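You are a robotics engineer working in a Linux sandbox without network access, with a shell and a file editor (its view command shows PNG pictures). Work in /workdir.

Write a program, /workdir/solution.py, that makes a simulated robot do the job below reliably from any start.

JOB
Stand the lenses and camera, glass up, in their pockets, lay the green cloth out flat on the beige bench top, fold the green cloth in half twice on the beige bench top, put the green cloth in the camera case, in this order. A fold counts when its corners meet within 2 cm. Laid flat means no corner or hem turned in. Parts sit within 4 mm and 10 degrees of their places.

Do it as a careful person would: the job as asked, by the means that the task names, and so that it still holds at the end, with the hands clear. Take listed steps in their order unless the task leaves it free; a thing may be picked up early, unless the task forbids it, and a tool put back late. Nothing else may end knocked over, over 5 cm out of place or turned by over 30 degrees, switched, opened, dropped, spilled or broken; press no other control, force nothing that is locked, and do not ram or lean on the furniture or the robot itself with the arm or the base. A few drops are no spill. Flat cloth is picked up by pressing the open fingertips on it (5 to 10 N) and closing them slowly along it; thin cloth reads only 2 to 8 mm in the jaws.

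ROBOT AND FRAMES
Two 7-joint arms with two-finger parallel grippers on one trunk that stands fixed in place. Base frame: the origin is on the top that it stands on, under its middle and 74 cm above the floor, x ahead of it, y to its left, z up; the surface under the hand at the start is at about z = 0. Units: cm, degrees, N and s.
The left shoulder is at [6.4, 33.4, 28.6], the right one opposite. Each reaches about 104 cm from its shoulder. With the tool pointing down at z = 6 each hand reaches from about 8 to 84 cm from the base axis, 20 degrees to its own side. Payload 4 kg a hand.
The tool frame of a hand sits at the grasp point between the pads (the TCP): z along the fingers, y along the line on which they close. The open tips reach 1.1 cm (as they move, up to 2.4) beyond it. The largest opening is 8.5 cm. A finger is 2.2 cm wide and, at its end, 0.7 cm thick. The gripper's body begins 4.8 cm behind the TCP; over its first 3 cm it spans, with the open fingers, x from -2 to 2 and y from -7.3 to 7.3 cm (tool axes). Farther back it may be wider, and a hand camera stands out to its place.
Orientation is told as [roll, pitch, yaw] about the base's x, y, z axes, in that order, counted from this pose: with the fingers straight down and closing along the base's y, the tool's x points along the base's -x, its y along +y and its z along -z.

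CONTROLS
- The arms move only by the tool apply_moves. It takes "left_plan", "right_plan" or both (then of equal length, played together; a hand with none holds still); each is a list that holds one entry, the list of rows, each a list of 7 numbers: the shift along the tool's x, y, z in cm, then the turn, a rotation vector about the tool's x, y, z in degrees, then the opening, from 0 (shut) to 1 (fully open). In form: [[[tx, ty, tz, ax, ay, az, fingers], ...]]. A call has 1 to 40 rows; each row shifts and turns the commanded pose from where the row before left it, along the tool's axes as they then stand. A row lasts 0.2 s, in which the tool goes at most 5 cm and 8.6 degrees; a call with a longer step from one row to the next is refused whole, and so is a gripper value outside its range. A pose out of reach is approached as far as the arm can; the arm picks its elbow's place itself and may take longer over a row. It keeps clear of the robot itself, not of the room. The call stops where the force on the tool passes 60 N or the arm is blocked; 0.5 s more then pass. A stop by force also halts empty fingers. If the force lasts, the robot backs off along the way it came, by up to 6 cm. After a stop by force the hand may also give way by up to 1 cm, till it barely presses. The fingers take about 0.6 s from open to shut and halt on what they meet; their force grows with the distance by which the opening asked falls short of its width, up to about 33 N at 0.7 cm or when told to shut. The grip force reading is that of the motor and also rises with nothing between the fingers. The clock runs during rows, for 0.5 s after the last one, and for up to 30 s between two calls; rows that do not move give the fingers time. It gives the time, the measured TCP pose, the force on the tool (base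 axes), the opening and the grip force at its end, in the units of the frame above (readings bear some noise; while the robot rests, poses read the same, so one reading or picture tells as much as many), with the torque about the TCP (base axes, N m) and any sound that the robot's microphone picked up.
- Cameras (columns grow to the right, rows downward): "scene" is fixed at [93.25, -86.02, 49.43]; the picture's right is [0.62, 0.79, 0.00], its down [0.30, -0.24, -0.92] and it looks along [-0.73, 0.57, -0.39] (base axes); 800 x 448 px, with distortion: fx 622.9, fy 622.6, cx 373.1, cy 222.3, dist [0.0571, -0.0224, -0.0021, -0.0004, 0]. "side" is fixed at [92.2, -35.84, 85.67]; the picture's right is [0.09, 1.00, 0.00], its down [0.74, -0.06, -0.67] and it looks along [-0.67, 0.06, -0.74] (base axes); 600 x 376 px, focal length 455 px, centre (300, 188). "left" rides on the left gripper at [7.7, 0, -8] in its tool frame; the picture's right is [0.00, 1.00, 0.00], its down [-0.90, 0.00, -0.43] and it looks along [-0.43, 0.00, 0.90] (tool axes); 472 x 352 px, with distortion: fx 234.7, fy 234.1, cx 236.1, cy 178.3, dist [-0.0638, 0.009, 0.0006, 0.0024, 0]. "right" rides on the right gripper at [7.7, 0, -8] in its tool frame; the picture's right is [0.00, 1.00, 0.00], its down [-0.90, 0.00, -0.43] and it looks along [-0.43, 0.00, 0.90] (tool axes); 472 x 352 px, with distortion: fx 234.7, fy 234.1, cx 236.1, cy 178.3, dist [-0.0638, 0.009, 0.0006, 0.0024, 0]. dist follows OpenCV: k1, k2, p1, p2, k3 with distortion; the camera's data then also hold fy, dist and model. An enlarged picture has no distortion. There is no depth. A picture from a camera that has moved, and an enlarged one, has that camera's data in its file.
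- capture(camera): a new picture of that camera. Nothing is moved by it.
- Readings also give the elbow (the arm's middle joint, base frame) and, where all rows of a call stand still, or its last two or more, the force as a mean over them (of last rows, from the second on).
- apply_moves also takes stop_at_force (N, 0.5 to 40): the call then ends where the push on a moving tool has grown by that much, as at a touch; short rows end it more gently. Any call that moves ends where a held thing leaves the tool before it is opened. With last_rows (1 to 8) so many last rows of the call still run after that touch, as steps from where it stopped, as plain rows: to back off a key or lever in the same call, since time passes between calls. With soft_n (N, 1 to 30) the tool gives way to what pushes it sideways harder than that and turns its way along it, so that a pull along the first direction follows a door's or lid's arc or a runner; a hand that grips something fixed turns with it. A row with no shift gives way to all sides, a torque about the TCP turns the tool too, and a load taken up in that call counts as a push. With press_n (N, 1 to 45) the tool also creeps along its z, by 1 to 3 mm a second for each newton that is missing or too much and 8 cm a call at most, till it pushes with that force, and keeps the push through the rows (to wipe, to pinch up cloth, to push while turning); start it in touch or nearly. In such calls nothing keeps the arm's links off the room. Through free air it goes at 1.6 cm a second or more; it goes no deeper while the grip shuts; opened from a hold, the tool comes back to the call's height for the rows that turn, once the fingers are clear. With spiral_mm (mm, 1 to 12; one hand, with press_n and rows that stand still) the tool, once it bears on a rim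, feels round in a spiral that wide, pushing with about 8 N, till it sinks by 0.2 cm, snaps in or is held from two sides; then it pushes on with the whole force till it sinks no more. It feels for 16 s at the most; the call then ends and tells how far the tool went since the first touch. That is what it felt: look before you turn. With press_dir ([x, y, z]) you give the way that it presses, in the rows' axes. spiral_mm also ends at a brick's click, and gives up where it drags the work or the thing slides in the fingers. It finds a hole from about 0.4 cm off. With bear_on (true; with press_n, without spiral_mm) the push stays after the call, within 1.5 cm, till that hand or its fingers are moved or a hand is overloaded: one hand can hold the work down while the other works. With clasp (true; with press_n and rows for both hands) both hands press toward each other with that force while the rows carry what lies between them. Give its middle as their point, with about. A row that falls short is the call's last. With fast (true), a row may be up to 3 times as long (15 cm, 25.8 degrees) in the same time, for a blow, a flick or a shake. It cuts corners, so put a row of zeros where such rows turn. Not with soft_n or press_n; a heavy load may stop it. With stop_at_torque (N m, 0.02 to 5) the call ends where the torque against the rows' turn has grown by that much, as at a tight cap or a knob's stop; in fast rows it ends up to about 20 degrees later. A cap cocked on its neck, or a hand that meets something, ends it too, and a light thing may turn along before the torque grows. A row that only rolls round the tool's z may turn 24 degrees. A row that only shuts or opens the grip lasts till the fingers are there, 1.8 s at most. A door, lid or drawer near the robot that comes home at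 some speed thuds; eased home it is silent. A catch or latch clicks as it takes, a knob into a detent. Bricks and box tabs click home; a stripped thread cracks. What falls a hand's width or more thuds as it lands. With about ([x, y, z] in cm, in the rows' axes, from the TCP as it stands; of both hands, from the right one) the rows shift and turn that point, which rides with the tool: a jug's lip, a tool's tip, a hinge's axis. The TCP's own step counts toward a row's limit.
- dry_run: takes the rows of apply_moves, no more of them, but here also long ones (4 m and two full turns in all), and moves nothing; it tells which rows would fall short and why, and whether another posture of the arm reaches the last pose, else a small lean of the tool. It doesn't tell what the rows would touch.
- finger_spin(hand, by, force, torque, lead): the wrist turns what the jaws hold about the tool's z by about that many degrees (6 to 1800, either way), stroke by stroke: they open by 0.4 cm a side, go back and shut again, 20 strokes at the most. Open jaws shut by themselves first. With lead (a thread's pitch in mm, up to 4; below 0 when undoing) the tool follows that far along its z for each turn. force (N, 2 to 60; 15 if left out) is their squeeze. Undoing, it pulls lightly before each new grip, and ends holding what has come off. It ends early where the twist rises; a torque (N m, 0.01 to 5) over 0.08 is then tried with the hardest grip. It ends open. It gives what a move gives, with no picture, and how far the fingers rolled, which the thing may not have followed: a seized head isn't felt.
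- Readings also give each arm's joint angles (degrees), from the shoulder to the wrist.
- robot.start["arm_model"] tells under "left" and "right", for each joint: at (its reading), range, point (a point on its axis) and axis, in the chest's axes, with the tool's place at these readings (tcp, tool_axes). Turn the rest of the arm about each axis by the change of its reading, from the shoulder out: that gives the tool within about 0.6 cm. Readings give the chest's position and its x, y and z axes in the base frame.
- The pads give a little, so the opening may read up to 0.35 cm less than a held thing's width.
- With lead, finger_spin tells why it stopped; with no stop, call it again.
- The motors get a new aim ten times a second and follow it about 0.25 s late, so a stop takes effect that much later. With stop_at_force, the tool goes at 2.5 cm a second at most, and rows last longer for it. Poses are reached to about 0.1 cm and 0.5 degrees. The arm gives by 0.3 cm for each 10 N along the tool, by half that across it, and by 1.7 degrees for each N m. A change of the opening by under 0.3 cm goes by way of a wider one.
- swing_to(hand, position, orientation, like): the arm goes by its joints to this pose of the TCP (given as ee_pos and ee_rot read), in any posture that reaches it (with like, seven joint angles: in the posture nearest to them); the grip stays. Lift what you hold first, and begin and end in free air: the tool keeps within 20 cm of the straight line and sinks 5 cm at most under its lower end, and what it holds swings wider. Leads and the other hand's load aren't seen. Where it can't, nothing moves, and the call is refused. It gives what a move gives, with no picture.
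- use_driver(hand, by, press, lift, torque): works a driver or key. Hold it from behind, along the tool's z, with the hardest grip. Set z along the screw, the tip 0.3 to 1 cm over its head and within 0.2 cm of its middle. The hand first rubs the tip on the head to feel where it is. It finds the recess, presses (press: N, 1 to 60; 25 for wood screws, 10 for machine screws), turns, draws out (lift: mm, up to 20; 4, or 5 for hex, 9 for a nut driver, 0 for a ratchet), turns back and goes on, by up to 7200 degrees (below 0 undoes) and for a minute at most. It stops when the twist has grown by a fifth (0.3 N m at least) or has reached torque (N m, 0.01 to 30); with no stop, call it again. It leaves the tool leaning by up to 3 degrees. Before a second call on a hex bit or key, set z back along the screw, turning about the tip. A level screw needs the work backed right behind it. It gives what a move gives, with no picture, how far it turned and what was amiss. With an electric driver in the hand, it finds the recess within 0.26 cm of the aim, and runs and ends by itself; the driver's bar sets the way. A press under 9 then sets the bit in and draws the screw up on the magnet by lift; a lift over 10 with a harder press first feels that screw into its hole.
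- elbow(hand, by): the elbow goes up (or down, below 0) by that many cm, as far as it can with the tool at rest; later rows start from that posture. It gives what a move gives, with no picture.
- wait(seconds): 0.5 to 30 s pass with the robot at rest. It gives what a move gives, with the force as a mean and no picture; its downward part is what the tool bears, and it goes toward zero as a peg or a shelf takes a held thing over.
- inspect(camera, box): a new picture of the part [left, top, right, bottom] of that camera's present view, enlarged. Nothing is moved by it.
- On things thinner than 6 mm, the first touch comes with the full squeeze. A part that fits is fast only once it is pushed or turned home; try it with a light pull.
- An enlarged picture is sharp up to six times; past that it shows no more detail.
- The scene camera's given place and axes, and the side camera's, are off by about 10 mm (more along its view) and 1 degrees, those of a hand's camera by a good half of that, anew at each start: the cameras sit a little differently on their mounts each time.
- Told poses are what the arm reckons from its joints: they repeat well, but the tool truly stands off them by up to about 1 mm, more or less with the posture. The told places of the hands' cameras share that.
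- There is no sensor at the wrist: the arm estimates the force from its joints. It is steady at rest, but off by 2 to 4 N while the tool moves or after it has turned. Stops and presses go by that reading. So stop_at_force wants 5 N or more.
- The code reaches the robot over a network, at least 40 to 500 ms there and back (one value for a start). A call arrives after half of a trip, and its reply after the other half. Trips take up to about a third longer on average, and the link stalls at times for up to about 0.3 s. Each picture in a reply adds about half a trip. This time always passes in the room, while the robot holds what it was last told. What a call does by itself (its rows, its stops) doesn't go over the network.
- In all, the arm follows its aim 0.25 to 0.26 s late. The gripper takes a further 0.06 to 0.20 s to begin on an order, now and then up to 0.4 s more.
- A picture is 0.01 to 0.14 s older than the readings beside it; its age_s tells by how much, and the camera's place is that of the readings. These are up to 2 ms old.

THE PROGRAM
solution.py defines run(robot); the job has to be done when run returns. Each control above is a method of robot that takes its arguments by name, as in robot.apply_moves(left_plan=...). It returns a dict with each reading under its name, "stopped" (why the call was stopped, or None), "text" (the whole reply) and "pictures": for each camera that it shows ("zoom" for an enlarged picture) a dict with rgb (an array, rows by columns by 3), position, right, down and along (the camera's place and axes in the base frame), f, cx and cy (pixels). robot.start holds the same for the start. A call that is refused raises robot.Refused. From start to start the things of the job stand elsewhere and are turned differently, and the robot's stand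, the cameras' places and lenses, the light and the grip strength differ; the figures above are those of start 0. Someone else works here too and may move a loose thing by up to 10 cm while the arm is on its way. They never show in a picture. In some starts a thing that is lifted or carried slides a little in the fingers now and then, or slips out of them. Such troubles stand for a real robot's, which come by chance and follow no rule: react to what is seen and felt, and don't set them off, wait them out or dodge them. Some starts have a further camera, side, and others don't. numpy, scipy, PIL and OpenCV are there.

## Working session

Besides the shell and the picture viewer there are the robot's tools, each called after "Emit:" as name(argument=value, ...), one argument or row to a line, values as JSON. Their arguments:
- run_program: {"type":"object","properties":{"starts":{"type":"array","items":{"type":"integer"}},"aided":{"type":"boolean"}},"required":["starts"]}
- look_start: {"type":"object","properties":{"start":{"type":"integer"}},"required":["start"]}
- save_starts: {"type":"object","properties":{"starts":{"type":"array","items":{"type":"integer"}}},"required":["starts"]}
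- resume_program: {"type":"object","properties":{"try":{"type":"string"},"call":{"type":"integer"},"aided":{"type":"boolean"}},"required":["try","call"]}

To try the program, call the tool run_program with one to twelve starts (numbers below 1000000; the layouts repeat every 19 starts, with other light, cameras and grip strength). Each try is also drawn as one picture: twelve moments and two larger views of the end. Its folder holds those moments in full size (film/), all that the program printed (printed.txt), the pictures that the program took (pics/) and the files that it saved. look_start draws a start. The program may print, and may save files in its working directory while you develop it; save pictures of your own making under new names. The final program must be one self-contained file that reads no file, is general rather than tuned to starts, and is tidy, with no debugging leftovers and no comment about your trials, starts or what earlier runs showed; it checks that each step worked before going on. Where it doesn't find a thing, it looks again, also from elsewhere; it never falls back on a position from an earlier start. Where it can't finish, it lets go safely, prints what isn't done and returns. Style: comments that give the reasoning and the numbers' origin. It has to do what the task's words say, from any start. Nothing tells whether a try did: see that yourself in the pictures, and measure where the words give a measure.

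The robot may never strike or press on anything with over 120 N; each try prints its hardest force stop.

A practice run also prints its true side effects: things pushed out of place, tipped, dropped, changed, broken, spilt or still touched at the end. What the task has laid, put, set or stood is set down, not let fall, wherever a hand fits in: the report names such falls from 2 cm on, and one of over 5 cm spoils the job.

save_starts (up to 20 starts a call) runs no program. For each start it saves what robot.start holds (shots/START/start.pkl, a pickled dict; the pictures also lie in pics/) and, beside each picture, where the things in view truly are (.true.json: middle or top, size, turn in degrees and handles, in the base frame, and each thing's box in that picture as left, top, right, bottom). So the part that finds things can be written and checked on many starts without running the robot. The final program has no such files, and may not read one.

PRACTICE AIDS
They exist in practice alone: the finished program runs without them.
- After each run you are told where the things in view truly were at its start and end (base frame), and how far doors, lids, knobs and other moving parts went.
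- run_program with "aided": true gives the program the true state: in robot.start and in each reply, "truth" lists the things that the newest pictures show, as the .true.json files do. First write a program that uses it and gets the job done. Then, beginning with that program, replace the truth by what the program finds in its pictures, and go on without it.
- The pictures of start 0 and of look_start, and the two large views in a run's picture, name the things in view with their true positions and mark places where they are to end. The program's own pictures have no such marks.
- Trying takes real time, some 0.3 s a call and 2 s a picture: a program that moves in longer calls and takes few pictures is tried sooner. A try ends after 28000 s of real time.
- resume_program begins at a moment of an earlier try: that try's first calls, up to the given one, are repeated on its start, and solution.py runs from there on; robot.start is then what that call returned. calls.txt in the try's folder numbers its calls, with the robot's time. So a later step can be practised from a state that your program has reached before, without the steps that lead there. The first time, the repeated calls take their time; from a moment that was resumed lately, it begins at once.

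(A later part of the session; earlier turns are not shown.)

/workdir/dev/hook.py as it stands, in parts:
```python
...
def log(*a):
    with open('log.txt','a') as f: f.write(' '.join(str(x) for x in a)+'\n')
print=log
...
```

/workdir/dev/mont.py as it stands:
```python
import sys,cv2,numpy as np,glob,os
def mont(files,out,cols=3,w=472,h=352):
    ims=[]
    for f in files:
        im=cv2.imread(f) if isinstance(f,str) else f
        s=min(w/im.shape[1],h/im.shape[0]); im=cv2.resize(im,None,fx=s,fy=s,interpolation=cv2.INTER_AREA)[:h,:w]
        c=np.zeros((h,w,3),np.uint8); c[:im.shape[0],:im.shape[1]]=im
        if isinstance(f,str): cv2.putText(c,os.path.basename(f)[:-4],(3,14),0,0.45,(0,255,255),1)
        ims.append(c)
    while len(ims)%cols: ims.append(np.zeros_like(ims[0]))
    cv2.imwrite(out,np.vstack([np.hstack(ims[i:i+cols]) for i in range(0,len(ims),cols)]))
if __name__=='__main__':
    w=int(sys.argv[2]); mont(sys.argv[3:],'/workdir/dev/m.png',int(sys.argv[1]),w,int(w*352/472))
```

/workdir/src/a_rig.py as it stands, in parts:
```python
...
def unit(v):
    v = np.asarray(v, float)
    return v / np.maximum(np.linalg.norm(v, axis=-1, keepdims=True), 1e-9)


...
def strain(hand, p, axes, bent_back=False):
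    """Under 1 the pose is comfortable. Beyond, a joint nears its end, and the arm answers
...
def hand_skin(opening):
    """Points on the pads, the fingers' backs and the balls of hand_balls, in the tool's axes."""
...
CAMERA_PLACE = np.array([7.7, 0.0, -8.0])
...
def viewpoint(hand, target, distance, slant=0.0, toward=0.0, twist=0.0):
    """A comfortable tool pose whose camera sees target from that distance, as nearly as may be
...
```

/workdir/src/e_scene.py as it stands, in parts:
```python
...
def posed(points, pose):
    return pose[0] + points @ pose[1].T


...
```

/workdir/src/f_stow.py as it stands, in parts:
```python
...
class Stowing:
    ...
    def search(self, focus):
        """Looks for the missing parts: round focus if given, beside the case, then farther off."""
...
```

View /workdir/dev/m.png

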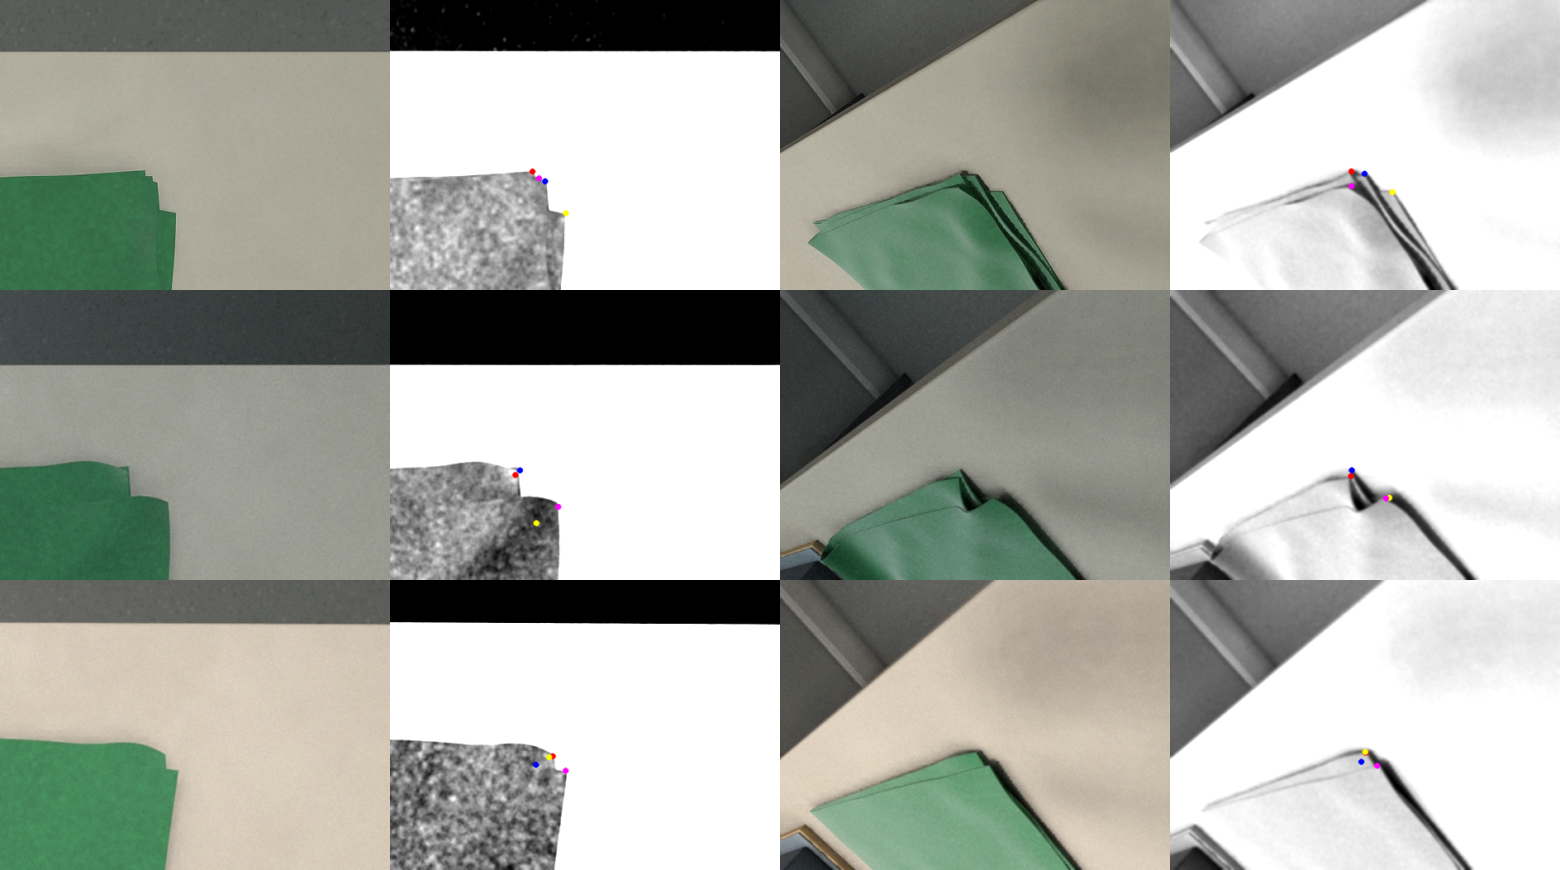

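```bash
cd /workdir; grep -n -B22 -A8 "fell short" runs/017_start54/log.txt | cut -c1-230 | head -70; sed -n 1,200p runs/017_start54/calls.txt | sed -n 125,150p | cut -c1-200
```

```text
111-   #90 210s/995 apply r [ 24.32 -45.71  27.35] F[-3. -1. -3.] w0.16 g15 el[  4. -34.  71.] 
112-   view 23 left #91
113-tail Tip(place=array([ 53.  , -41.68,   0.  ]), inward=np.float64(179.94309956378027), angle=np.float64(80.8169961412182))
114-   #92 211s/1003 apply r [ 24.53 -45.87  33.33] F[-2. -1. -1.] w0.16 g15 el[  6. -34.  71.] 
115-   view 24 left #93
116-tail Tip(place=array([ 45.99, -44.25,   0.  ]), inward=np.float64(181.6323123619572), angle=np.float64(80.03830573942872))
117-take {'left': Pinch(spot=array([ 43.76, -45.14,   0.  ]), way=np.float64(201.6323123619572), opening=3.8, at_edge=True, drop=0.13, goal=None)} 27.181749572479607 [(array([-30.4 , -10.17,   0.  ]), 112.19441769076188)]
118-   #94 216s/1040 apply l [ 45.32 -43.85   7.49] F[ 3.  0. -4.] w3.75 g0 el[28. -0. 42.] 
119-   view 25 left #95
120-shift_in [ 0.  0. -0.] 0.65 159.13
121-   #96 218s/1055 apply l [ 45.39 -43.83   3.21] F[ 1.  0. -5.] w3.75 g0 el[29. -1. 40.] 
122-   #97 219s/1071 apply l [ 45.53 -44.01   2.51] F[1. 4. 7.] w3.83 g1 el[29. -1. 39.] 
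123-   #98 221s/1087 apply l [ 44.5  -44.42   2.62] F[6. 1. 3.] w0.76 g1 el[28. -1. 39.] 
124-   #99 223s/1103 apply l [ 44.26 -44.49   2.6 ] F[4. 2. 2.] w0.16 g13 el[28. -1. 40.] 
125-regrip 0.16 13.2
126-   #100 229s/1151 apply l [ 44.18 -44.49   2.6 ] F[ 3. -0.  1.] w0.16 g7 el[28. -1. 40.] 
127-regrip 0.16 7.4
128-   #101 236s/1205 apply l [ 44.2  -44.49   2.6 ] F[4. 0. 2.] w0.16 g6 el[28. -1. 40.] 
129-regrip 0.16 5.6
130-   #102 237s/1213 apply l [ 44.01 -44.28   2.69] F[ 3. -1. -4.] w0.16 g5 el[28. -1. 40.] 
131-pinch left 0.16 5.3 [ 44.4  -45.51   0.66]
132-   #103 240s/1251 apply l [ 43.98 -36.65  21.24] F[ 2.  1. -4.] w0.16 g6 el[26.  3. 51.] r [ 11.79 -38.71  25.67] F[-1.  0. -2.] w0.16 g15 el[  4. -33.  71.] 
133:Looking again: the left hand fell short of its aim.
134-   #104 242s/1265 apply l [ 41.86 -36.53  26.54] F[ 3.  0. -5.] w0.16 g5 el[24.  4. 53.] r [ 11.49 -38.78  25.73] F[-2. -1. -2.] w0.16 g15 el[  6. -34.  71.] 
135-   #105 243s/1283 apply l [ 41.7  -36.59  26.46] F[ 2.  1. -4.] w3.97 g0 el[24.  4. 53.] r [ 12.03 -39.01  25.54] F[ 15.  -1. -11.] w3.65 g0 el[  7. -34.  71.] 
136-   #106 245s/1287 apply l [ 39.14 -36.55  35.38] F[ 3. -0. -4.] w3.97 g0 el[22.  4. 55.] r [  9.87 -39.82  33.82] F[ 15. -13. -13.] w4.16 g0 el[  4. -33.  71.] 
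137-   #107 250s/1294 apply l [39.93  7.55 29.9 ] F[ 3.  0. -6.] w8.48 g0 el[16. 27. 69.] 
138-   #108 254s/1301 apply r [ 43.64 -37.09  37.21] F[-2. -1. -0.] w8.53 g0 el[ 12. -33.  70.] 
139:Looking again: the right hand fell short of its aim.
140-   #109 256s/1304 apply l [39.93 17.58 35.96] F[ 2.  0. -5.] w4.00 g0 el[12. 31. 70.] 
141-   #110 258s/1306 apply r [ 43.64 -47.15  43.21] F[-2. -1. -1.] w4.08 g0 el[ 15. -35.  70.] 
142-   #111 261s/1310 apply l [39.99  7.44 29.96] F[ 2.  1. -5.] w8.53 g0 el[16. 27. 69.] 
143-   #112 264s/1314 apply r [ 44.38 -37.61  36.85] F[-2. -0. -0.] w8.53 g0 el[ 13. -33.  70.] 
144-   view 26 right #113
145-   #114 266s/1320 apply r [ 37.12 -43.16  35.66] F[-3. -0. -2.] w8.53 g0 el[ 11. -34.  70.] 
146-   view 27 right #115
147-CLOTH [[3.6, -42.7, 0.1], [37.6, -39.7, 0.4], [47.4, -49.9, 1.0], [35.8, -36.6, 0.3]] 1.7 0.36 
125 298.1 s apply_moves
126 298.3 s capture
127 302.7 s apply_moves
128 304.6 s apply_moves
129 308.0 s apply_moves
130 308.2 s capture
131 311.7 s apply_moves
132 311.9 s capture
133 313.5 s apply_moves
134 315.4 s apply_moves
135 317.1 s apply_moves
136 318.8 s apply_moves
137 319.7 s apply_moves
138 325.9 s apply_moves
139 327.8 s apply_moves
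140 328.0 s capture
141 334.4 s apply_moves
142 336.3 s apply_moves
143 338.2 s apply_moves
144 341.6 s apply_moves
145 341.9 s capture
146 343.7 s apply_moves
147 345.6 s apply_moves
148 347.5 s apply_moves
149 351.9 s apply_moves
150 354.6 s apply_moves
```

```bash
cd /workdir; cat src/f_stow.py; sed -n 1,75p src/b_case.py
```

```text
# ---------------------------------------------------------------- standing the parts in their pockets

Grip = collections.namedtuple("Grip", "pose width spin slant")
Shift = collections.namedtuple("Shift", "cost hand part grip opening goal goal_pose bent_back")


def follow(pose, old, new):
    """The tool pose that stands to the part new as pose stands to old."""
    if old.name == CAMERA:
        turned = new.axes @ old.axes.T
    else:  # a lens is the same all round
        turned = turn(np.cross(old.axis, new.axis), np.degrees(np.arccos(min(old.axis @ new.axis, 1))))
    return new.middle + turned @ (pose[0] - old.middle), turned @ pose[1]


def grips(part):
    """The ways to hold a part across its axis: spun about it, and slanted from it."""
    if part.name == CAMERA:
        spins = np.arange(0, 360, 90)
    else:
        spins = bearing(part.axes[2]) + np.arange(0, 360, 15)  # the first closes level
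    for spin in spins:
        width = 2 * (CAMERA_HALF_LENGTH if part.name == CAMERA and spin % 180 else part.radius)
        for slant in (0, 12, -12, 24, -24, 50, 56, 62, 90, -90, 145):
            own = turn(UP, spin) @ turn([0, 1, 0], slant) @ DOWN
            cos, sin = abs(own[2, 2]), abs(own[2, 0])
            # The axis crosses the pads at depth under the glass; the tips reach on beyond it.
            if abs(slant) < 30:  # the pads' corners stay 0.35 cm off the foam once it is seated
                beyond = 0.8
                depth = min(Case.POCKET_Z + part.height - Case.FOAM_Z - 0.35, 2.6) - beyond * cos - 1.1 * sin
            else:  # and 0.3 cm off the bench while it lies
                beyond = np.clip((part.radius - 0.3 - 1.1 * cos) / sin, 0.3, 1.0)
                depth = part.height / 2 - 0.2
            p = (part.height / 2 - depth) * UP + (beyond - tip_reach(width)) * own[:, 2]
            yield Grip((part.to_base(p), part.axes @ own), width, spin, slant)


def pose_cost(hand, pose, opening, relief, bent_back=False):
    """Small for an easy pose with room all round the hand, 100 or more for an impossible one."""
    load = strain(hand, *pose, bent_back)
    if load > 1.05:
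        return 100.0
    points = posed(hand_skin(opening), pose)
    if relief.room(points, 0.2) < 0.15 or relief.cramped(points):
        return 100.0
    return (2 * load + 60 * max(load - 0.92, 0) + 4 * (relief.room(points, 0.6) < 0.15)
            + 1.5 * (relief.room(points, 1.2) < 0.15))


class Stowing:
    """Stands the lenses and the camera in their pockets."""

    def __init__(self, scene):
        self.scene, self.rig = scene, scene.rig
        self.failures = collections.Counter()
        self.held = self.held_at = None  # the part in the fingers, and the tool's pose when it was there

    def run(self):
        scene, shift, focus = self.scene, None, None
        for _ in range(16):  # four parts, each stood up first, and as many tries again
            try:
                if focus is not None:
                    let_go(self.rig)
                if shift and (focus is not None or scene.seated(shift.part.name)):
                    scene.check_pockets(shift.hand)
                if len(scene.parts) < len(SHAPES):
                    self.search(shift.goal.middle if shift and focus is None else focus)
                focus = None
                shifts = [self.plan(part) for name, part in scene.parts.items() if not scene.seated(name)]
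                if not any(shifts):
                    return
                # Far pockets first, so that nothing is carried over a filled one.
                shift = min(filter(None, shifts),
                            key=lambda shift: shift.cost + 3 * list(SHAPES).index(shift.part.name))
                self.carry_out(shift)
            except Trouble as trouble:
                print(f"Looking again: {trouble}")
                focus = at_height(self.rig.pose(shift.hand if shift else "left")[0], 2)
                scene.parts = {name: part for name, part in scene.parts.items() if scene.seated(name)}
                if shift:
                    self.failures[shift.part.name, shift.hand, shift.grip.slant] += 1

    def search(self, focus):
        """Looks for the missing parts: round focus if given, beside the case, then farther off."""
        scene = self.scene
        spots = [scene.case.to_base([x, y, 2]) for x, y in ((4, 22), (2, 0), (0, 42), (2, -25), (-14, 15))]
        for spot in spots if focus is None else [focus, *spots]:
            hand = "left" if spot[1] > -20 else "right"
            scene.park(OTHER[hand])
            views = [scene.look_at(hand, spot, 33, 24, toward, twist)
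                     for toward, twist in ((-80, 50), (180, 0), (80, -50))]
            missing = [name for name in SHAPES if name not in scene.parts]
            scene.parts.update(find_parts(missing, views, scene.case, (max(spot[0] - 26, 8), spot[1] - 20),
                                          (58, spot[1] + 20), scene.parts.values()))
            print("found", {name: (part.middle, round(part.tilt)) for name, part in scene.parts.items()})
            if len(scene.parts) == len(SHAPES):
                return

    def plan(self, part):
        """The best way to take a part to its pocket; failing that, to put it on a free spot in a
        handier pose; or None."""
        case, relief = self.scene.case, self.scene.relief(without=part.name)
        picks = []
        for hand, grip in itertools.product(HANDS, grips(part)):
            cost, opening = min((pose_cost(hand, grip.pose, grip.width + spare, relief) + fine, grip.width + spare)
                                for spare, fine in ((2.2, 0), (1.2, 1)))
            if cost < 100:
                cost += abs(grip.slant) / 8 + 4 * self.failures[part.name, hand, grip.slant]
                picks.append((cost, hand, grip, opening))
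        picks.sort(key=lambda pick: pick[0])

        def shift(pick, spot, yaw, pitch):
            cost, hand, grip, opening = pick
            axes = turn(UP, yaw) @ turn([0, 1, 0], pitch) @ DOWN
            held = part.carried(grip.pose, (np.zeros(3), axes))
            goal = Part(part.name, spot - UP * (skin(part.name, 0.6)[0] @ held.axes[2]).min(), held.axes)
            pose = goal.middle - held.middle, axes
            cost += pose_cost(hand, pose, grip.width + 1.2, relief, pitch > 30) + length(spot - part.middle) / 15
            # One that has to lie is handiest with its glass away from the robot.
            cost += (goal.tilt > 45) * (30 - 10 * goal.axis[0])
            return Shift(cost, hand, part, grip, opening, goal, pose, bool(pitch > 30))

        shifts = [shift(pick, case.pocket(part.name), case.pose[2] + pick[2].spin + yaw, pick[2].slant)
                  for pick in picks if abs(pick[2].slant) < 30
                  for yaw in range(0, 360, 180 if part.name == CAMERA else 20)]
        if all(option.cost >= 100 for option in shifts):
            shifts = [shift(pick, spot, easy_yaw(pick[1], spot) + yaw, pitch)
                      for spot in self.free_spots(relief) for pick in picks[:10]
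                      for pitch in pick[2].slant - np.array([-90, 0, 90]) if -30 < pitch < 65
                      for yaw in ((0,) if pitch > 30 else (-90, -45, 0, 45, 90))]
        return min((option for option in shifts if option.cost < 100), key=lambda option: option.cost,
                   default=None)

    def free_spots(self, relief):
        """Level spots in and beside the case, with room for the hand round them."""
        case = self.scene.case
        for spot in case.to_base(plane_grid((-3, -21), (13, 34), 3.0, 0).reshape(-1, 3)):
            ground = case.height(spot + circle(2.9, 0, 12))
            spot[2] = ground.max()
            if np.ptp(ground) == 0 and relief.room(spot[None], 4.6) > -1.0 and spot[0] < 50:
                yield spot

    def carry_out(self, shift):
        scene, rig, hand, goal = self.scene, self.rig, shift.hand, shift.goal
        print("shift", goal.name, hand, shift.cost, shift.grip.slant, shift.opening, goal.middle)
        scene.park(OTHER[hand])
        self.pick_up(shift)
        del scene.parts[goal.name]
        if shift.bent_back:
            self.carry(hand, (shift.goal_pose[0], tool_axes(easy_yaw(hand, goal.middle))))
        if within(scene.case.to_own(goal.middle), *Case.FOAM):
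            goal = self.insert(shift)
        else:
            self.carry(hand, shift.goal_pose)
            if self.lower(hand, goal, 0.0) > 1.0:
                raise Trouble(f"something is in the way of the {goal.name}")
        rig.move({hand: [(*rig.pose(hand), rig.width(hand) + 1.3)]}, speed=4, rest=1)
        rig.move({hand: [raised(rig.pose(hand), 4.5)]}, speed=8)
        scene.parts[goal.name] = goal

    def load(self, hand):
        """The held part, in the base frame."""
        return self.held.carried(self.held_at, self.rig.pose(hand))

    def pick_up(self, shift):
        """Takes a last look from just above the part and grips it."""
        scene, rig, hand, part = self.scene, self.rig, shift.hand, shift.part
        scene.travel(hand, raised(shift.grip.pose, 3.0), shift.opening)
        view = rig.look(hand, box_points(part.middle, 3.2))
        seen, share = refit_part(part, view, scene.hiding(view, part), on_support(scene.case), all_round(0.35))
        print("close", seen.middle, seen.middle - part.middle, seen.tilt, share)
        if share < 0.65 or seen.axis @ part.axis < 0.9:
            raise Trouble(f"the {part.name} isn't where it was")
        pose = follow(shift.grip.pose, part, seen)
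        rig.glide({hand: [(at_height(pose[0], rig.pose(hand)[0][2] - 0.5), pose[1]), pose]},
                  speed=2.5, stop_at_force=9)
        rig.move({hand: [(*pose, shift.grip.width - 1.2)]}, speed=4, rest=2)
        if not -0.6 < rig.width(hand) - shift.grip.width < 0.25:
            raise Trouble(f"the fingers didn't close on the {part.name}")
        self.held, self.held_at = seen, pose

    def carry(self, hand, pose):
        """Takes the held part to above a pose. Carried low, it falls little if it slips."""
        rig = self.rig
        p, axes = rig.pose(hand)
        points = np.vstack([hand_skin(round(rig.width(hand), 1)), (np.vstack(self.load(hand).bodies()) - p) @ axes])
        rig.glide({hand: low_way(hand, (p, axes), pose, points, self.scene.relief(), 1.4)}, speed=12, rest=1)
        rig.raise_elbow(hand)

    def measure_held(self, hand):
        """Finds where the part really is in the fingers. It can slide and swivel between the pads,
        mostly downward, but stays midway between them and square to them."""
        held = self.load(hand)
        view = self.rig.look(hand, box_points(held.middle, 3.2))
        across = view.tool[1][:, 1]
        level = np.cross(across, UP)

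        def pads(part):
            off = part.middle - held.middle
            return [3 * off @ across, 2 * off @ level, 0.5 * off[2], 6 * part.axis @ across]

        starts = [np.r_[side * level - down * UP, swivel * across] for down in (0, 0.4, 0.8, 1.3)
                  for side, swivel in ((0, 0), (0, -1.2), (0, 1.2), (0.4, 0), (-0.4, 0))]
        seen, share = refit_part(held, view, view.fingers(), pads, starts)
        print("held", seen.middle, seen.middle - held.middle, seen.tilt, share)
        if share < 0.6:
            raise Trouble(f"the {held.name} has turned in the fingers")
        self.held, self.held_at = seen, view.tool

    def lower(self, hand, goal, depth):
        """Lowers the held part to goal, which lies in a hole of that depth, till it meets something.
        Gives how far (cm) it stays above."""
        rig = self.rig
        self.measure_held(hand)
        pose = follow(rig.pose(hand), self.held, goal)
        mouth = raised(pose, depth + 0.5)
        rig.glide({hand: [raised(mouth, max(rig.pose(hand)[0][2] - mouth[0][2], 0)), mouth]}, speed=6, rest=1)
        rig.move({hand: [raised(pose, -0.1)]}, speed=2, stop_at_force=9)
        if rig.width(hand) < rig.opening[hand] + 0.5:
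            raise Trouble(f"the {goal.name} has slipped out")
        if depth and abs(rig.pose(hand)[0][2] - pose[0][2] - depth) < 0.4:  # it sits on the rim
            rig.move({hand: [rig.pose(hand)]}, press_n=9, spiral_mm=3, press_dir=(-pose[1][2]).tolist())
        print("short", rig.pose(hand)[0][2] - pose[0][2])
        return rig.pose(hand)[0][2] - pose[0][2]

    def insert(self, shift):
        """Stands the held part in its pocket. Both are measured from one posture just before, so
        that the arm's errors cancel."""
        scene, rig, hand = self.scene, self.rig, shift.hand
        planned_for = scene.case.origin, scene.case.axes

        def goal():
            return shift.goal.carried(planned_for, (scene.case.origin, scene.case.axes))

        for _ in range(3):
            self.carry(hand, follow(shift.goal_pose, shift.goal, goal()))
            case, share = fit_case([rig.look(hand)], [scene.case], [self.load(hand), *scene.parts.values()])
            print("case near", case.pose, share)
            if share > 0.8 and length(case.pocket(shift.part.name) - scene.case.pocket(shift.part.name)) < 0.6:
                scene.follow_case(case)
                if self.lower(hand, goal(), Case.FOAM_Z - Case.POCKET_Z) < 0.6:
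                    return goal()
            rig.move({hand: [raised(rig.pose(hand), 8)]}, speed=6)
            scene.measure_case(hand)
        raise Trouble(f"the {shift.part.name} doesn't go into its pocket")


def let_go(rig):
    """Lowers whatever a hand holds till it rests, opens the hand and lifts it clear."""
    for hand in HANDS:
        p, axes = rig.pose(hand)
        if rig.width(hand) > rig.opening[hand] + 0.5:
            rig.move({hand: [(at_height(p, 2.0), axes)]}, speed=2.5, stop_at_force=7)
        if rig.opening[hand] < FULL_OPENING:
            rig.move({hand: [(*rig.pose(hand), min(rig.width(hand) + 1.5, FULL_OPENING))]}, speed=4, rest=1)
            rig.move({hand: [raised(rig.pose(hand), 8)]}, speed=10)


# ---------------------------------------------------------------- measuring in pictures

def sample(image, pixels):
    """The image's values at these pixels, interpolated."""
    flat = pixels.reshape(-1, pixels.shape[-2], 2).astype(np.float32)
    values = cv2.remap(image, flat, None, cv2.INTER_LINEAR, borderMode=cv2.BORDER_REPLICATE)
    return values.reshape(pixels.shape[:-1] + image.shape[2:])


def plane_grid(low, high, step, z):
    x, y = np.meshgrid(*(np.arange(low[k], high[k], step) for k in (0, 1)), indexing="ij")
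    return np.dstack([x, y, np.full_like(x, z)])


def find_edges(view, points, tangents, reach, falling=False):
    """Looks up to reach cm to both sides of a model's edge points for the picture's edge. Gives
    its pixels, the normals and weights. With falling, only an edge counts that is dark on the
    right of the tangent as seen from the camera."""
    pixels = view.pixels(points)
    along = unit(view.pixels(points + 0.01 * tangents) - pixels)
    normals = np.c_[-along[:, 1], along[:, 0]]
    span = max(reach * view.focal[0] / length(points.mean(axis=0) - view.eye), 2.0)
    steps = np.arange(-np.ceil(span), np.ceil(span) + 0.25, 0.5)
    profile = sample(view.smooth, pixels[:, None] + steps[:, None] * normals[:, None])
    change = (profile[:, :-4] - profile[:, 4:]) / profile.max(axis=1, keepdims=True)
    change = change[..., 0] if falling else length(change)
    steps = steps[2:-2]
    best = np.argmax((change * np.exp(-0.7 * (steps / span) ** 2))[:, 1:-1], axis=1) + 1
    before, peak, after = (change[np.arange(len(best)), best + k] for k in (-1, 0, 1))
    fine = np.clip(0.25 * (after - before) / np.maximum(2 * peak - before - after, 1e-6), -0.5, 0.5)
    weights = np.clip(peak / 0.15 - 0.15, 0, 1) * view.inside(pixels)
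    return pixels + (steps[best] + fine)[:, None] * normals, normals, weights


def find_pads(view):
    """The edges of the hand's own pads, wherever the camera's error has put them."""
    image = np.log(view.smooth[..., 2])
    points, tangents = view.pad_outline()
    along = unit(view.pixels(points + 0.01 * tangents) - view.pixels(points))
    across = 2.5 * np.c_[-along[:, 1], along[:, 0]]
    shifts = np.mgrid[-1.4:1.4:0.08, -1.4:1.4:0.08, -2.5:2.5:0.25].reshape(3, -1).T @ view.axes.T
    pixels = view.pixels(points + shifts[:, None])
    contrast = np.minimum(sample(image, pixels - across) - sample(image, pixels + across), 0.6)
    return find_edges(view, points + shifts[contrast.sum(axis=1).argmax()], tangents, 0.12, True)


def edge_errors(view, points, found):
    """How far (cm) the points show from the edges found for them."""
    pixels, normals, weights = found
    scale = length(points - view.eye) / view.focal[0]
    return ((view.pixels(points) - pixels) * normals).sum(axis=1) * weights * scale


def settle(errors, values, pull, scale, rounds=6):
    """Gauss-Newton on errors(values), distrusting errors well over scale; pull weighs each
    value's own distance from zero against them."""
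    for _ in range(rounds):
        now = errors(values)
        slopes = np.array([errors(values + 0.01 * step) - now for step in np.eye(len(values))]) / 0.01
        trust = 1 / (1 + (now / max(scale, 2 * np.median(np.abs(now)))) ** 2)
        values = values - np.linalg.solve((slopes * trust) @ slopes.T + np.diag(pull ** 2 + 1e-9),
                                          slopes @ (trust * now) + pull ** 2 * values)
    return values


def rectangle(low, high, step):
    """Points and tangents anticlockwise round a rectangle in the plane z = 0."""
    corners = np.array([[low[0], low[1], 0], [high[0], low[1], 0],
                        [high[0], high[1], 0], [low[0], high[1], 0]], float)
    points, tangents = [], []
    for a, b in zip(corners, np.roll(corners, -1, axis=0)):
        count = max(int(length(b - a) / step), 1)
        points.append(a + np.outer((np.arange(count) + 0.5) / count, b - a))
```

```bash
cd /workdir; cat > dev/u13.py <<'E'
import sys,glob,re
for d in sorted(glob.glob(f'/workdir/runs/{sys.argv[1]}_start*')):
    L=open(d+'/log.txt').read().split('\n'); kind=''
    for i,l in enumerate(L):
        if l.startswith('take'): kind=re.search(r'opening=([\d.]+)',l)[1][:3]+('E' if 'at_edge=True' in l else 'R')
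        if l.startswith('pinch'):
            j=i-1; seq=[]
            while L[j].startswith(('   #','regrip')) and len(seq)<7: seq.append(L[j]); j-=1
            n=3+2*sum(x.startswith('regrip') for x in seq)
            if 'R' in kind or n>3: print(d[-2:],kind,l.split()[1][0],' | '.join('^' if x.startswith('reg') else '%s z%s %s'%(re.search(r' (\d+)s/',x)[1],re.search(r'([-\d.]+) *\] F',x)[1],re.search(r'w[\d.]+ g\d+',x)[0]) for x in seq[:n+1][::-1]))
E
python3 dev/u13.py 016
```

```text
38 3.5R l 189 z2.4 w3.56 g1 | 197 z2.49 w0.20 g34 | 198 z2.63 w0.20 g34 | 198 z3.35 w0.20 g34
38 3.5R r 202 z2.44 w3.56 g1 | 204 z2.54 w0.20 g34 | 205 z2.97 w0.20 g34 | 206 z3.71 w0.20 g33
38 5.2R l 241 z2.35 w5.31 g1 | 249 z2.71 w0.49 g6 | 250 z2.86 w0.43 g5 | ^ | 251 z2.87 w0.26 g34 | 252 z3.5 w0.26 g34
38 5.2R r 255 z2.46 w5.25 g1 | 259 z2.82 w0.99 g31 | 260 z3.27 w0.99 g30 | 261 z4. w0.99 g30
39 4.4E r 188 z2.24 w4.52 g2 | 191 z2.49 w0.16 g4 | 193 z3.07 w0.16 g4 | ^ | 194 z3.06 w0.16 g33 | 196 z3.79 w0.16 g33
40 3.5R l 209 z2.41 w3.56 g1 | 212 z2.52 w0.20 g37 | 214 z2.62 w0.20 g36 | 214 z3.39 w0.20 g37
40 3.5R r 219 z2.44 w3.56 g1 | 221 z2.55 w0.20 g37 | 223 z3.02 w0.20 g37 | 224 z3.65 w0.20 g36
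40 6.5R l 263 z2.1 w6.55 g1 | 266 z2.74 w0.25 g37 | 268 z2.78 w0.25 g37 | 268 z3.46 w0.25 g37
40 6.5R r 273 z2.15 w6.55 g1 | 276 z2.81 w1.01 g34 | 278 z3.31 w0.92 g32 | 279 z4.02 w0.92 g32
41 3.8E l 123 z2.28 w3.78 g0 | 126 z2.47 w0.00 g13 | 127 z2.48 w0.00 g13 | ^ | 129 z2.48 w0.00 g16 | 130 z3.15 w0.00 g17
41 3.5R l 226 z2.34 w3.55 g3 | 229 z2.43 w0.20 g20 | 231 z2.66 w0.20 g20 | 232 z3.43 w0.20 g20
41 3.5R r 236 z2.42 w3.51 g1 | 243 z2.53 w0.20 g20 | 244 z3.1 w0.20 g20 | 245 z3.76 w0.20 g22
41 6.5R l 286 z1.91 w6.75 g5 | 290 z2.64 w0.31 g20 | 291 z2.69 w0.27 g21 | 292 z3.39 w0.27 g21
41 6.5R r 296 z2.1 w6.71 g3 | 301 z2.8 w1.13 g20 | 302 z3.47 w1.13 g19 | 303 z4.29 w1.13 g18
42 3.5R l 248 z2.46 w3.51 g0 | 251 z2.59 w0.21 g38 | 252 z2.62 w0.21 g38 | 252 z3.28 w0.21 g38
42 3.5R r 256 z2.43 w3.57 g1 | 259 z2.53 w0.21 g38 | 260 z2.98 w0.21 g38 | 261 z3.71 w0.21 g38
42 5.2R l 296 z2.39 w5.25 g2 | 301 z2.78 w0.27 g38 | 302 z2.76 w0.24 g38 | 303 z3.21 w0.24 g37
42 5.2R r 306 z2.47 w5.25 g1 | 311 z2.84 w0.36 g14 | 312 z3.34 w0.27 g11 | ^ | 313 z3.36 w0.27 g38 | 314 z4.06 w0.27 g38
43 4.4E r 91 z2.43 w4.51 g1 | 93 z2.71 w0.27 g8 | 94 z3.23 w0.21 g6 | ^ | 96 z3.23 w0.17 g33 | 97 z3.94 w0.17 g34
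43 3.8E l 130 z2.51 w3.84 g2 | 132 z2.65 w0.17 g9 | 134 z2.66 w0.17 g8 | ^ | 135 z2.68 w0.17 g35 | 136 z3.1 w0.17 g34
43 3.8E l 228 z2.5 w3.84 g1 | 231 z2.63 w0.00 g4 | 232 z2.65 w0.00 g2 | ^ | 234 z2.73 w0.00 g28 | 234 z3.2 w0.00 g28
43 3.8E l 238 z2.53 w3.80 g0 | 240 z2.66 w0.13 g7 | 241 z2.67 w0.13 g7 | ^ | 243 z2.65 w0.04 g34 | 244 z3.18 w0.04 g35
44 3.5R l 225 z2.43 w3.56 g1 | 229 z2.55 w0.20 g21 | 230 z2.56 w0.20 g21 | 231 z3.13 w0.20 g21
44 3.5R r 236 z2.45 w3.56 g1 | 239 z2.57 w0.20 g21 | 240 z2.88 w0.20 g21 | 241 z3.69 w0.20 g21
44 6.5R l 282 z2. w6.68 g2 | 288 z2.72 w0.32 g20 | 289 z2.72 w0.28 g21 | 290 z3.24 w0.28 g21
44 6.5R r 295 z2.17 w6.60 g1 | 303 z2.84 w0.80 g7 | 305 z3.18 w0.32 g21 | 306 z3.87 w0.32 g21
44 4.1E l 343 z2.54 w4.28 g0 | 346 z2.82 w0.80 g9 | 347 z2.94 w0.64 g4 | ^ | 349 z2.82 w0.32 g20 | 350 z3.41 w0.32 g21
45 3.5R l 250 z2.47 w3.56 g1 | 253 z2.57 w0.19 g35 | 254 z2.78 w0.19 g35 | 255 z3.58 w0.19 g35
45 3.5R r 259 z2.42 w3.56 g2 | 262 z2.53 w0.19 g39 | 263 z3.16 w0.19 g39 | 264 z3.86 w0.19 g39
45 6.5R l 302 z2.1 w6.60 g3 | 306 z2.76 w0.37 g25 | 307 z2.85 w0.31 g24 | 309 z3.45 w0.28 g38
45 6.5R r 313 z2.14 w6.63 g4 | 321 z2.79 w0.31 g18 | 322 z3.47 w0.28 g17 | 323 z4.09 w0.28 g17
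46 3.5R l 264 z2.42 w3.47 g1 | 267 z2.54 w0.19 g26 | 268 z2.83 w0.19 g27 | 269 z3.51 w0.19 g27
46 3.5R r 273 z2.43 w3.56 g0 | 276 z2.54 w0.19 g27 | 277 z3.06 w0.19 g27 | 278 z3.79 w0.19 g27
46 5.2R l 316 z2.36 w5.24 g1 | 320 z2.69 w0.25 g26 | 321 z2.93 w0.25 g27 | 322 z3.64 w0.25 g27
46 5.2R r 326 z2.48 w5.24 g1 | 329 z2.82 w0.93 g27 | 330 z3.25 w0.93 g27 | 331 z3.91 w0.93 g27
48 3.6E r 230 z2.35 w3.72 g1 | 232 z2.5 w0.20 g8 | 234 z2.9 w0.20 g8 | ^ | 236 z2.83 w0.20 g21 | 237 z3.51 w0.16 g21
48 3.5R l 277 z2.41 w3.52 g1 | 285 z2.55 w0.20 g22 | 287 z2.7 w0.20 g22 | 288 z3.39 w0.20 g22
48 3.5R r 292 z2.42 w3.60 g1 | 296 z2.52 w0.20 g22 | 297 z2.86 w0.20 g22 | 298 z3.6 w0.20 g21
48 6.5R l 339 z2.01 w6.60 g3 | 347 z2.67 w0.56 g3 | 349 z2.68 w0.56 g3 | ^ | 350 z2.7 w0.28 g21 | 352 z3.23 w0.28 g22
48 6.5R r 356 z2.21 w6.60 g2 | 362 z2.81 w0.28 g22 | 363 z3.16 w0.28 g22 | 364 z3.84 w0.28 g22
49 4.4E r 92 z2.26 w4.49 g1 | 94 z2.54 w0.20 g6 | 95 z2.92 w0.20 g6 | ^ | 97 z2.93 w0.16 g27 | 98 z3.64 w0.16 g28
49 3.8E l 134 z2.51 w3.84 g1 | 137 z2.6 w0.20 g4 | 138 z2.63 w0.20 g5 | ^ | 140 z2.65 w0.16 g27 | 141 z2.9 w0.16 g28
49 3.8E r 177 z2.32 w3.84 g0 | 179 z2.49 w0.20 g3 | 180 z2.79 w0.16 g2 | ^ | 182 z2.79 w0.16 g28 | 183 z3.53 w0.16 g27
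49 3.5R l 287 z2.39 w3.55 g1 | 289 z2.53 w0.20 g28 | 290 z2.52 w0.20 g28 | 292 z3.11 w0.20 g28
49 3.5R r 296 z2.42 w3.55 g2 | 303 z2.53 w0.40 g4 | 305 z3.22 w0.20 g28 | 306 z3.9 w0.20 g28
49 6.5R l 345 z1.97 w6.60 g5 | 353 z2.66 w0.43 g5 | 355 z2.65 w0.43 g4 | ^ | 357 z2.66 w0.29 g28 | 358 z3. w0.29 g27
49 6.5R r 362 z2.16 w6.65 g4 | 370 z2.75 w0.40 g9 | 372 z3.52 w0.36 g8 | ^ | 373 z3.5 w0.29 g28 | 374 z4.2 w0.29 g28
```

```bash
cd /workdir/dev; cat > t.py <<'E'
from dv import *
for q in ((54,-40,0),(54,-35,0),(49,-18,1.3),(49,12,1.3)):
    q=np.array(q,float)
    for slant,toward,tw,d in ((50,110,0,20),(45,135,0,20),(45,135,0,14),(45,135,60,14),(45,135,-60,14),(45,135,110,14),(45,135,-110,14)):
        p,a=viewpoint('right',q,d,slant,toward,tw); s=unit(q-(p+a@CAMERA_PLACE)); print(q,slant,toward,tw,d,'->',s,p,'%.2f'%strain('right',p,a),'%.1f'%posed(hand_skin(8.5),(p,a))[:,2].min())
E
python3 t.py; sed -n 75,210p ../src/b_case.py
```

```text
[ 54. -40.   0.] 50 110 0 20 -> [-0.26  0.72 -0.64] [ 52.95 -45.95   9.34] 0.36 5.7
[ 54. -40.   0.] 45 135 0 20 -> [-0.5   0.5  -0.71] [ 55.42 -44.14  10.23] 0.49 7.5
[ 54. -40.   0.] 45 135 0 14 -> [-0.5   0.5  -0.71] [ 52.37 -41.24   5.95] 0.27 3.1
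[ 54. -40.   0.] 45 135 60 14 -> [-0.5   0.5  -0.71] [ 52.37 -45.2    3.15] 0.60 -1.3
[ 54. -40.   0.] 45 135 -60 14 -> [-0.5   0.5  -0.71] [ 56.01 -38.05   5.64] 0.65 2.3
[ 54. -40.   0.] 45 135 110 14 -> [-0.5   0.5  -0.71] [ 53.14 -45.86   2.14] 0.77 -2.4
[ 54. -40.   0.] 45 135 -110 14 -> [-0.5   0.5  -0.71] [ 57.23 -37.81   4.94] 0.88 1.1
[ 54. -35.   0.] 50 110 0 20 -> [-0.26  0.72 -0.64] [ 52.77 -41.15   9.19] 0.32 5.4
[ 54. -35.   0.] 45 135 0 20 -> [-0.5   0.5  -0.71] [ 55.29 -39.41  10.13] 0.41 7.2
[ 54. -35.   0.] 45 135 0 14 -> [-0.5   0.5  -0.71] [ 52.23 -36.53   5.85] 0.20 2.8
[ 54. -35.   0.] 45 135 60 14 -> [-0.5   0.5  -0.71] [ 52.52 -40.38   2.91] 0.63 -1.6
[ 54. -35.   0.] 45 135 -60 14 -> [-0.5   0.5  -0.71] [ 55.72 -33.15   5.77] 0.57 2.6
[ 54. -35.   0.] 45 135 110 14 -> [-0.5   0.5  -0.71] [ 53.36 -40.96   1.91] 0.75 -2.6
[ 54. -35.   0.] 45 135 -110 14 -> [-0.5   0.5  -0.71] [ 56.95 -32.83   5.12] 0.78 1.4
[ 49.  -18.    1.3] 50 110 0 20 -> [-0.26  0.72 -0.64] [ 47.26 -24.92   9.84] 0.54 5.7
[ 49.  -18.    1.3] 45 135 0 20 -> [-0.5   0.5  -0.71] [ 49.93 -23.39  10.99] 0.28 7.5
[ 49.  -18.    1.3] 45 135 0 14 -> [-0.5   0.5  -0.71] [ 46.89 -20.58   6.64] 0.35 3.0
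[ 49.  -18.    1.3] 45 135 60 14 -> [-0.5   0.5  -0.71] [ 48.21 -23.9    3.36] 0.76 -1.2
[ 49.  -18.    1.3] 45 135 -60 14 -> [-0.5   0.5  -0.71] [ 49.68 -16.69   7.42] 0.48 5.0
[ 49.  -18.    1.3] 45 135 110 14 -> [-0.5   0.5  -0.71] [ 49.25 -24.19   2.42] 0.87 -1.9
[ 49.  -18.    1.3] 45 135 -110 14 -> [-0.5   0.5  -0.71] [ 53.21 -15.9    5.48] 0.91 1.4
[49.  12.   1.3] 50 110 0 20 -> [-0.26  0.72 -0.64] [47.01  3.3   7.94] 0.85 3.2
[49.  12.   1.3] 45 135 0 20 -> [-0.5   0.5  -0.71] [49.9   4.81  9.74] 0.47 5.6
[49.  12.   1.3] 45 135 0 14 -> [-0.5   0.5  -0.71] [46.95  7.6   5.31] 0.54 1.2
[49.  12.   1.3] 45 135 60 14 -> [-0.5   0.5  -0.71] [49.94  5.81  1.93] 0.83 -2.1
[49.  12.   1.3] 45 135 -60 14 -> [-0.5   0.5  -0.71] [48.02 11.79  7.51] 0.44 5.5
[49.  12.   1.3] 45 135 110 14 -> [-0.5   0.5  -0.71] [51.17  6.09  1.26] 0.92 -2.0
[49.  12.   1.3] 45 135 -110 14 -> [-0.39  0.6  -0.7 ] [50.96 13.36  7.12] 0.87 4.0
        points.append(a + np.outer((np.arange(count) + 0.5) / count, b - a))
        tangents.append(np.tile(unit(b - a), (count, 1)))
    return np.vstack(points), np.vstack(tangents)


def within(points, low, high, margin=0.0):
    return np.all((points[..., :2] > np.subtract(low, margin))
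                  & (points[..., :2] < np.add(high, margin)), axis=-1)


# ---------------------------------------------------------------- the case

class Case:
    """The case on its board. Its own axes start on the bench under its middle, with x from the
    foam strip toward the open bay. The sizes were measured in enlarged pictures."""

    BOARD = (-16.5, -12.0), (16.5, 21.0)
    RIM = (-15.3, -11.4), (15.3, 11.4)
    FOAM = (-15.05, -11.15), (-8.2, 11.15)
    BAY = (-8.2, -11.15), (15.05, 11.15)
    BOARD_Z, BAY_Z, POCKET_Z, FOAM_Z, RIM_Z = 0.9, 1.3, 1.7, 3.3, 3.5
    POCKET_X = -11.6
    POCKET_Y = {"silver lens": -8.4, "black lens": -2.8, "gold lens": 2.8, "blue camera": 8.4}

    def __init__(self, x, y, yaw):
        self.pose = np.array([x, y, yaw], float)
        self.origin = np.array([x, y, 0.0])
        self.axes = turn(UP, yaw)
        self.board = self  # the case is loose; if it slides, the board keeps its first axes

    def to_base(self, points):
        return self.origin + np.asarray(points, float) @ self.axes.T

    def to_own(self, points):
        return (np.asarray(points, float) - self.origin) @ self.axes

    def pocket(self, name):
        return self.to_base([self.POCKET_X, self.POCKET_Y[name], self.POCKET_Z])

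    def strip(self):
        return self.to_base(box_points([self.POCKET_X, 0, self.FOAM_Z], [5.0, 12.5, 0]))

    def in_pockets(self, own, margin):
        silver, black, gold, camera = (own[..., :2] - (self.POCKET_X, y) for y in self.POCKET_Y.values())
        return ((length(silver) < 1.85 + margin) | (length(black) < 1.5 + margin)
                | (length(gold) < 1.2 + margin) | within(camera, (-2.15, -1.55), (2.15, 1.55), margin))

    def height(self, points, margin=0.0):
        """The height of what stands under these points, with everything margin cm wider."""
        own = self.to_own(points)
        return np.select([within(own, *self.BAY, -margin), self.in_pockets(own, -margin),
                          within(own, *self.FOAM, -margin), within(own, *self.RIM, margin),
                          within(self.board.to_own(points), *self.BOARD, margin)],
                         [self.BAY_Z, self.POCKET_Z, self.FOAM_Z, self.RIM_Z, self.BOARD_Z], 0.0)

    def darkness(self, points):
        """A sketch from above: about how much darker than the bench, in log red."""
        own = self.to_own(points)
        return np.select([self.in_pockets(own, 0.15), within(own, *self.FOAM), within(own, *self.BAY),
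                          within(own, *self.RIM, 0.2), within(own, *self.BOARD)],
                         [0.8, 0.25, 1.0, 1.5, 0.5], 0.0).astype(np.float32)


def match_case(view, region, low, high, yaws, step):
    """Slides a region of the case's sketch over the picture as it would look from straight above,
    with the region's middle between low and high. Gives the best correlation and that case."""
    middle = at_height(np.mean(region, axis=0), 0)
    half = np.ceil(length(np.subtract(*region)) / 2)
    grid = plane_grid(np.subtract(low, half), np.add(high, half), step, Case.FOAM_Z)
    seen = -np.log(sample(view.smooth, view.pixels(grid))[..., 0])
    patch = plane_grid((-half, -half), (half, half), step, 0)
    best = -1.0, None
    for yaw in yaws:
        case = Case(*(-turn(UP, yaw) @ middle)[:2], yaw)
        mask = within(case.to_own(patch), *region).astype(np.float32)
        scores = np.nan_to_num(cv2.matchTemplate(seen, case.darkness(patch), cv2.TM_CCOEFF_NORMED,
                                                 mask=mask), posinf=0, neginf=0)
        scores[scores > 1] = 0  # a blank part of the picture divides by nothing
        where = np.unravel_index(scores.argmax(), scores.shape)
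        if scores[where] > best[0]:
            best = scores[where], Case(*(grid[where] + half + case.origin)[:2], yaw)
    return best


def find_case(view):
    """The case to about 2 cm, or None."""
    score, case = match_case(view, ((-17.3, -13.4), (17.3, 13.4)), (15, view.eye[1] - 45),
                             (55, view.eye[1] + 45), np.arange(0, 360, 5), 0.5)
    return case if score > 0.55 else None


def find_strip(view, case):
    """The case to a few mm as this view has it, from its strip of pockets."""
    region = Case.FOAM[0], (Case.FOAM[1][0] + 1.0, Case.FOAM[1][1])
    near = case.to_base(at_height(np.mean(region, axis=0), 0))[:2]
    return match_case(view, region, near - 3.5, near + 3.5, case.pose[2] + np.arange(-5, 6), 0.15)[1]


def fit_case(views, guesses, parts=(), mounts=(), pad_views=()):
    """Fits the case to the foam's outline, which each view shows near its guess unless these parts
    hide it, and with it the cameras' mounts if given: an error of a mount turns with the hand while
    the case stays, and it shifts the hand's own pads in pad_views. Also gives the share of the
    outline that fits."""
    foam, tangents = rectangle(*Case.FOAM, 0.35)
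    foam[:, 2] = Case.FOAM_Z
    found_pads = [find_pads(view) for view in pad_views]
    shown = []
    for view, guess in zip(views, guesses):
        pixels = view.pixels(guess.to_base(foam))
        hidden = view.fingers() | view.cover(body for part in parts for body in part.bodies())
        shown.append(view.inside(pixels) & (sample(hidden, pixels) == 0))
    if min(map(np.sum, shown)) < 30:
        return guesses[0], 0.0

    def errors(values):
        for k, mount in enumerate(mounts):
            mount[:] = values[3 + 6 * k:9 + 6 * k]
        outline = Case(*(first + values[:3])).to_base(foam)
        # The pads count more, as the arm's own errors don't move them.
        return np.concatenate([edge_errors(view, outline[part], edges)
                               for view, part, edges in zip(views, shown, found)]
                              + [3 * edge_errors(view, view.pad_outline()[0], edges)
                                 for view, edges in zip(pad_views, found_pads)])

    first = guesses[0].pose
    values = np.concatenate([np.zeros(3), *mounts])
    # A mount is off by about 0.5 cm or degrees; a view's 170 points share an error of 0.02 cm.
    # A single view may miss both ends of the foam; the guess then holds in that direction.
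    pull = np.r_[np.full(3, float(len(views) == 1)) * (1, 1, 0), np.full(6 * len(mounts), 0.15)]
    for reach in (0.7, 0.4, 0.2):
        found = [find_edges(view, guess.to_base(foam[part]), tangents[part] @ guess.axes.T, reach, True)
                 for view, guess, part in zip(views, guesses, shown)]
        values = settle(errors, values, pull, 0.08)
        left = np.abs(errors(values))
        guesses = [Case(*(first + values[:3]))] * len(views)
    return guesses[0], float(np.mean((left > 0) & (left < 0.07)))
```

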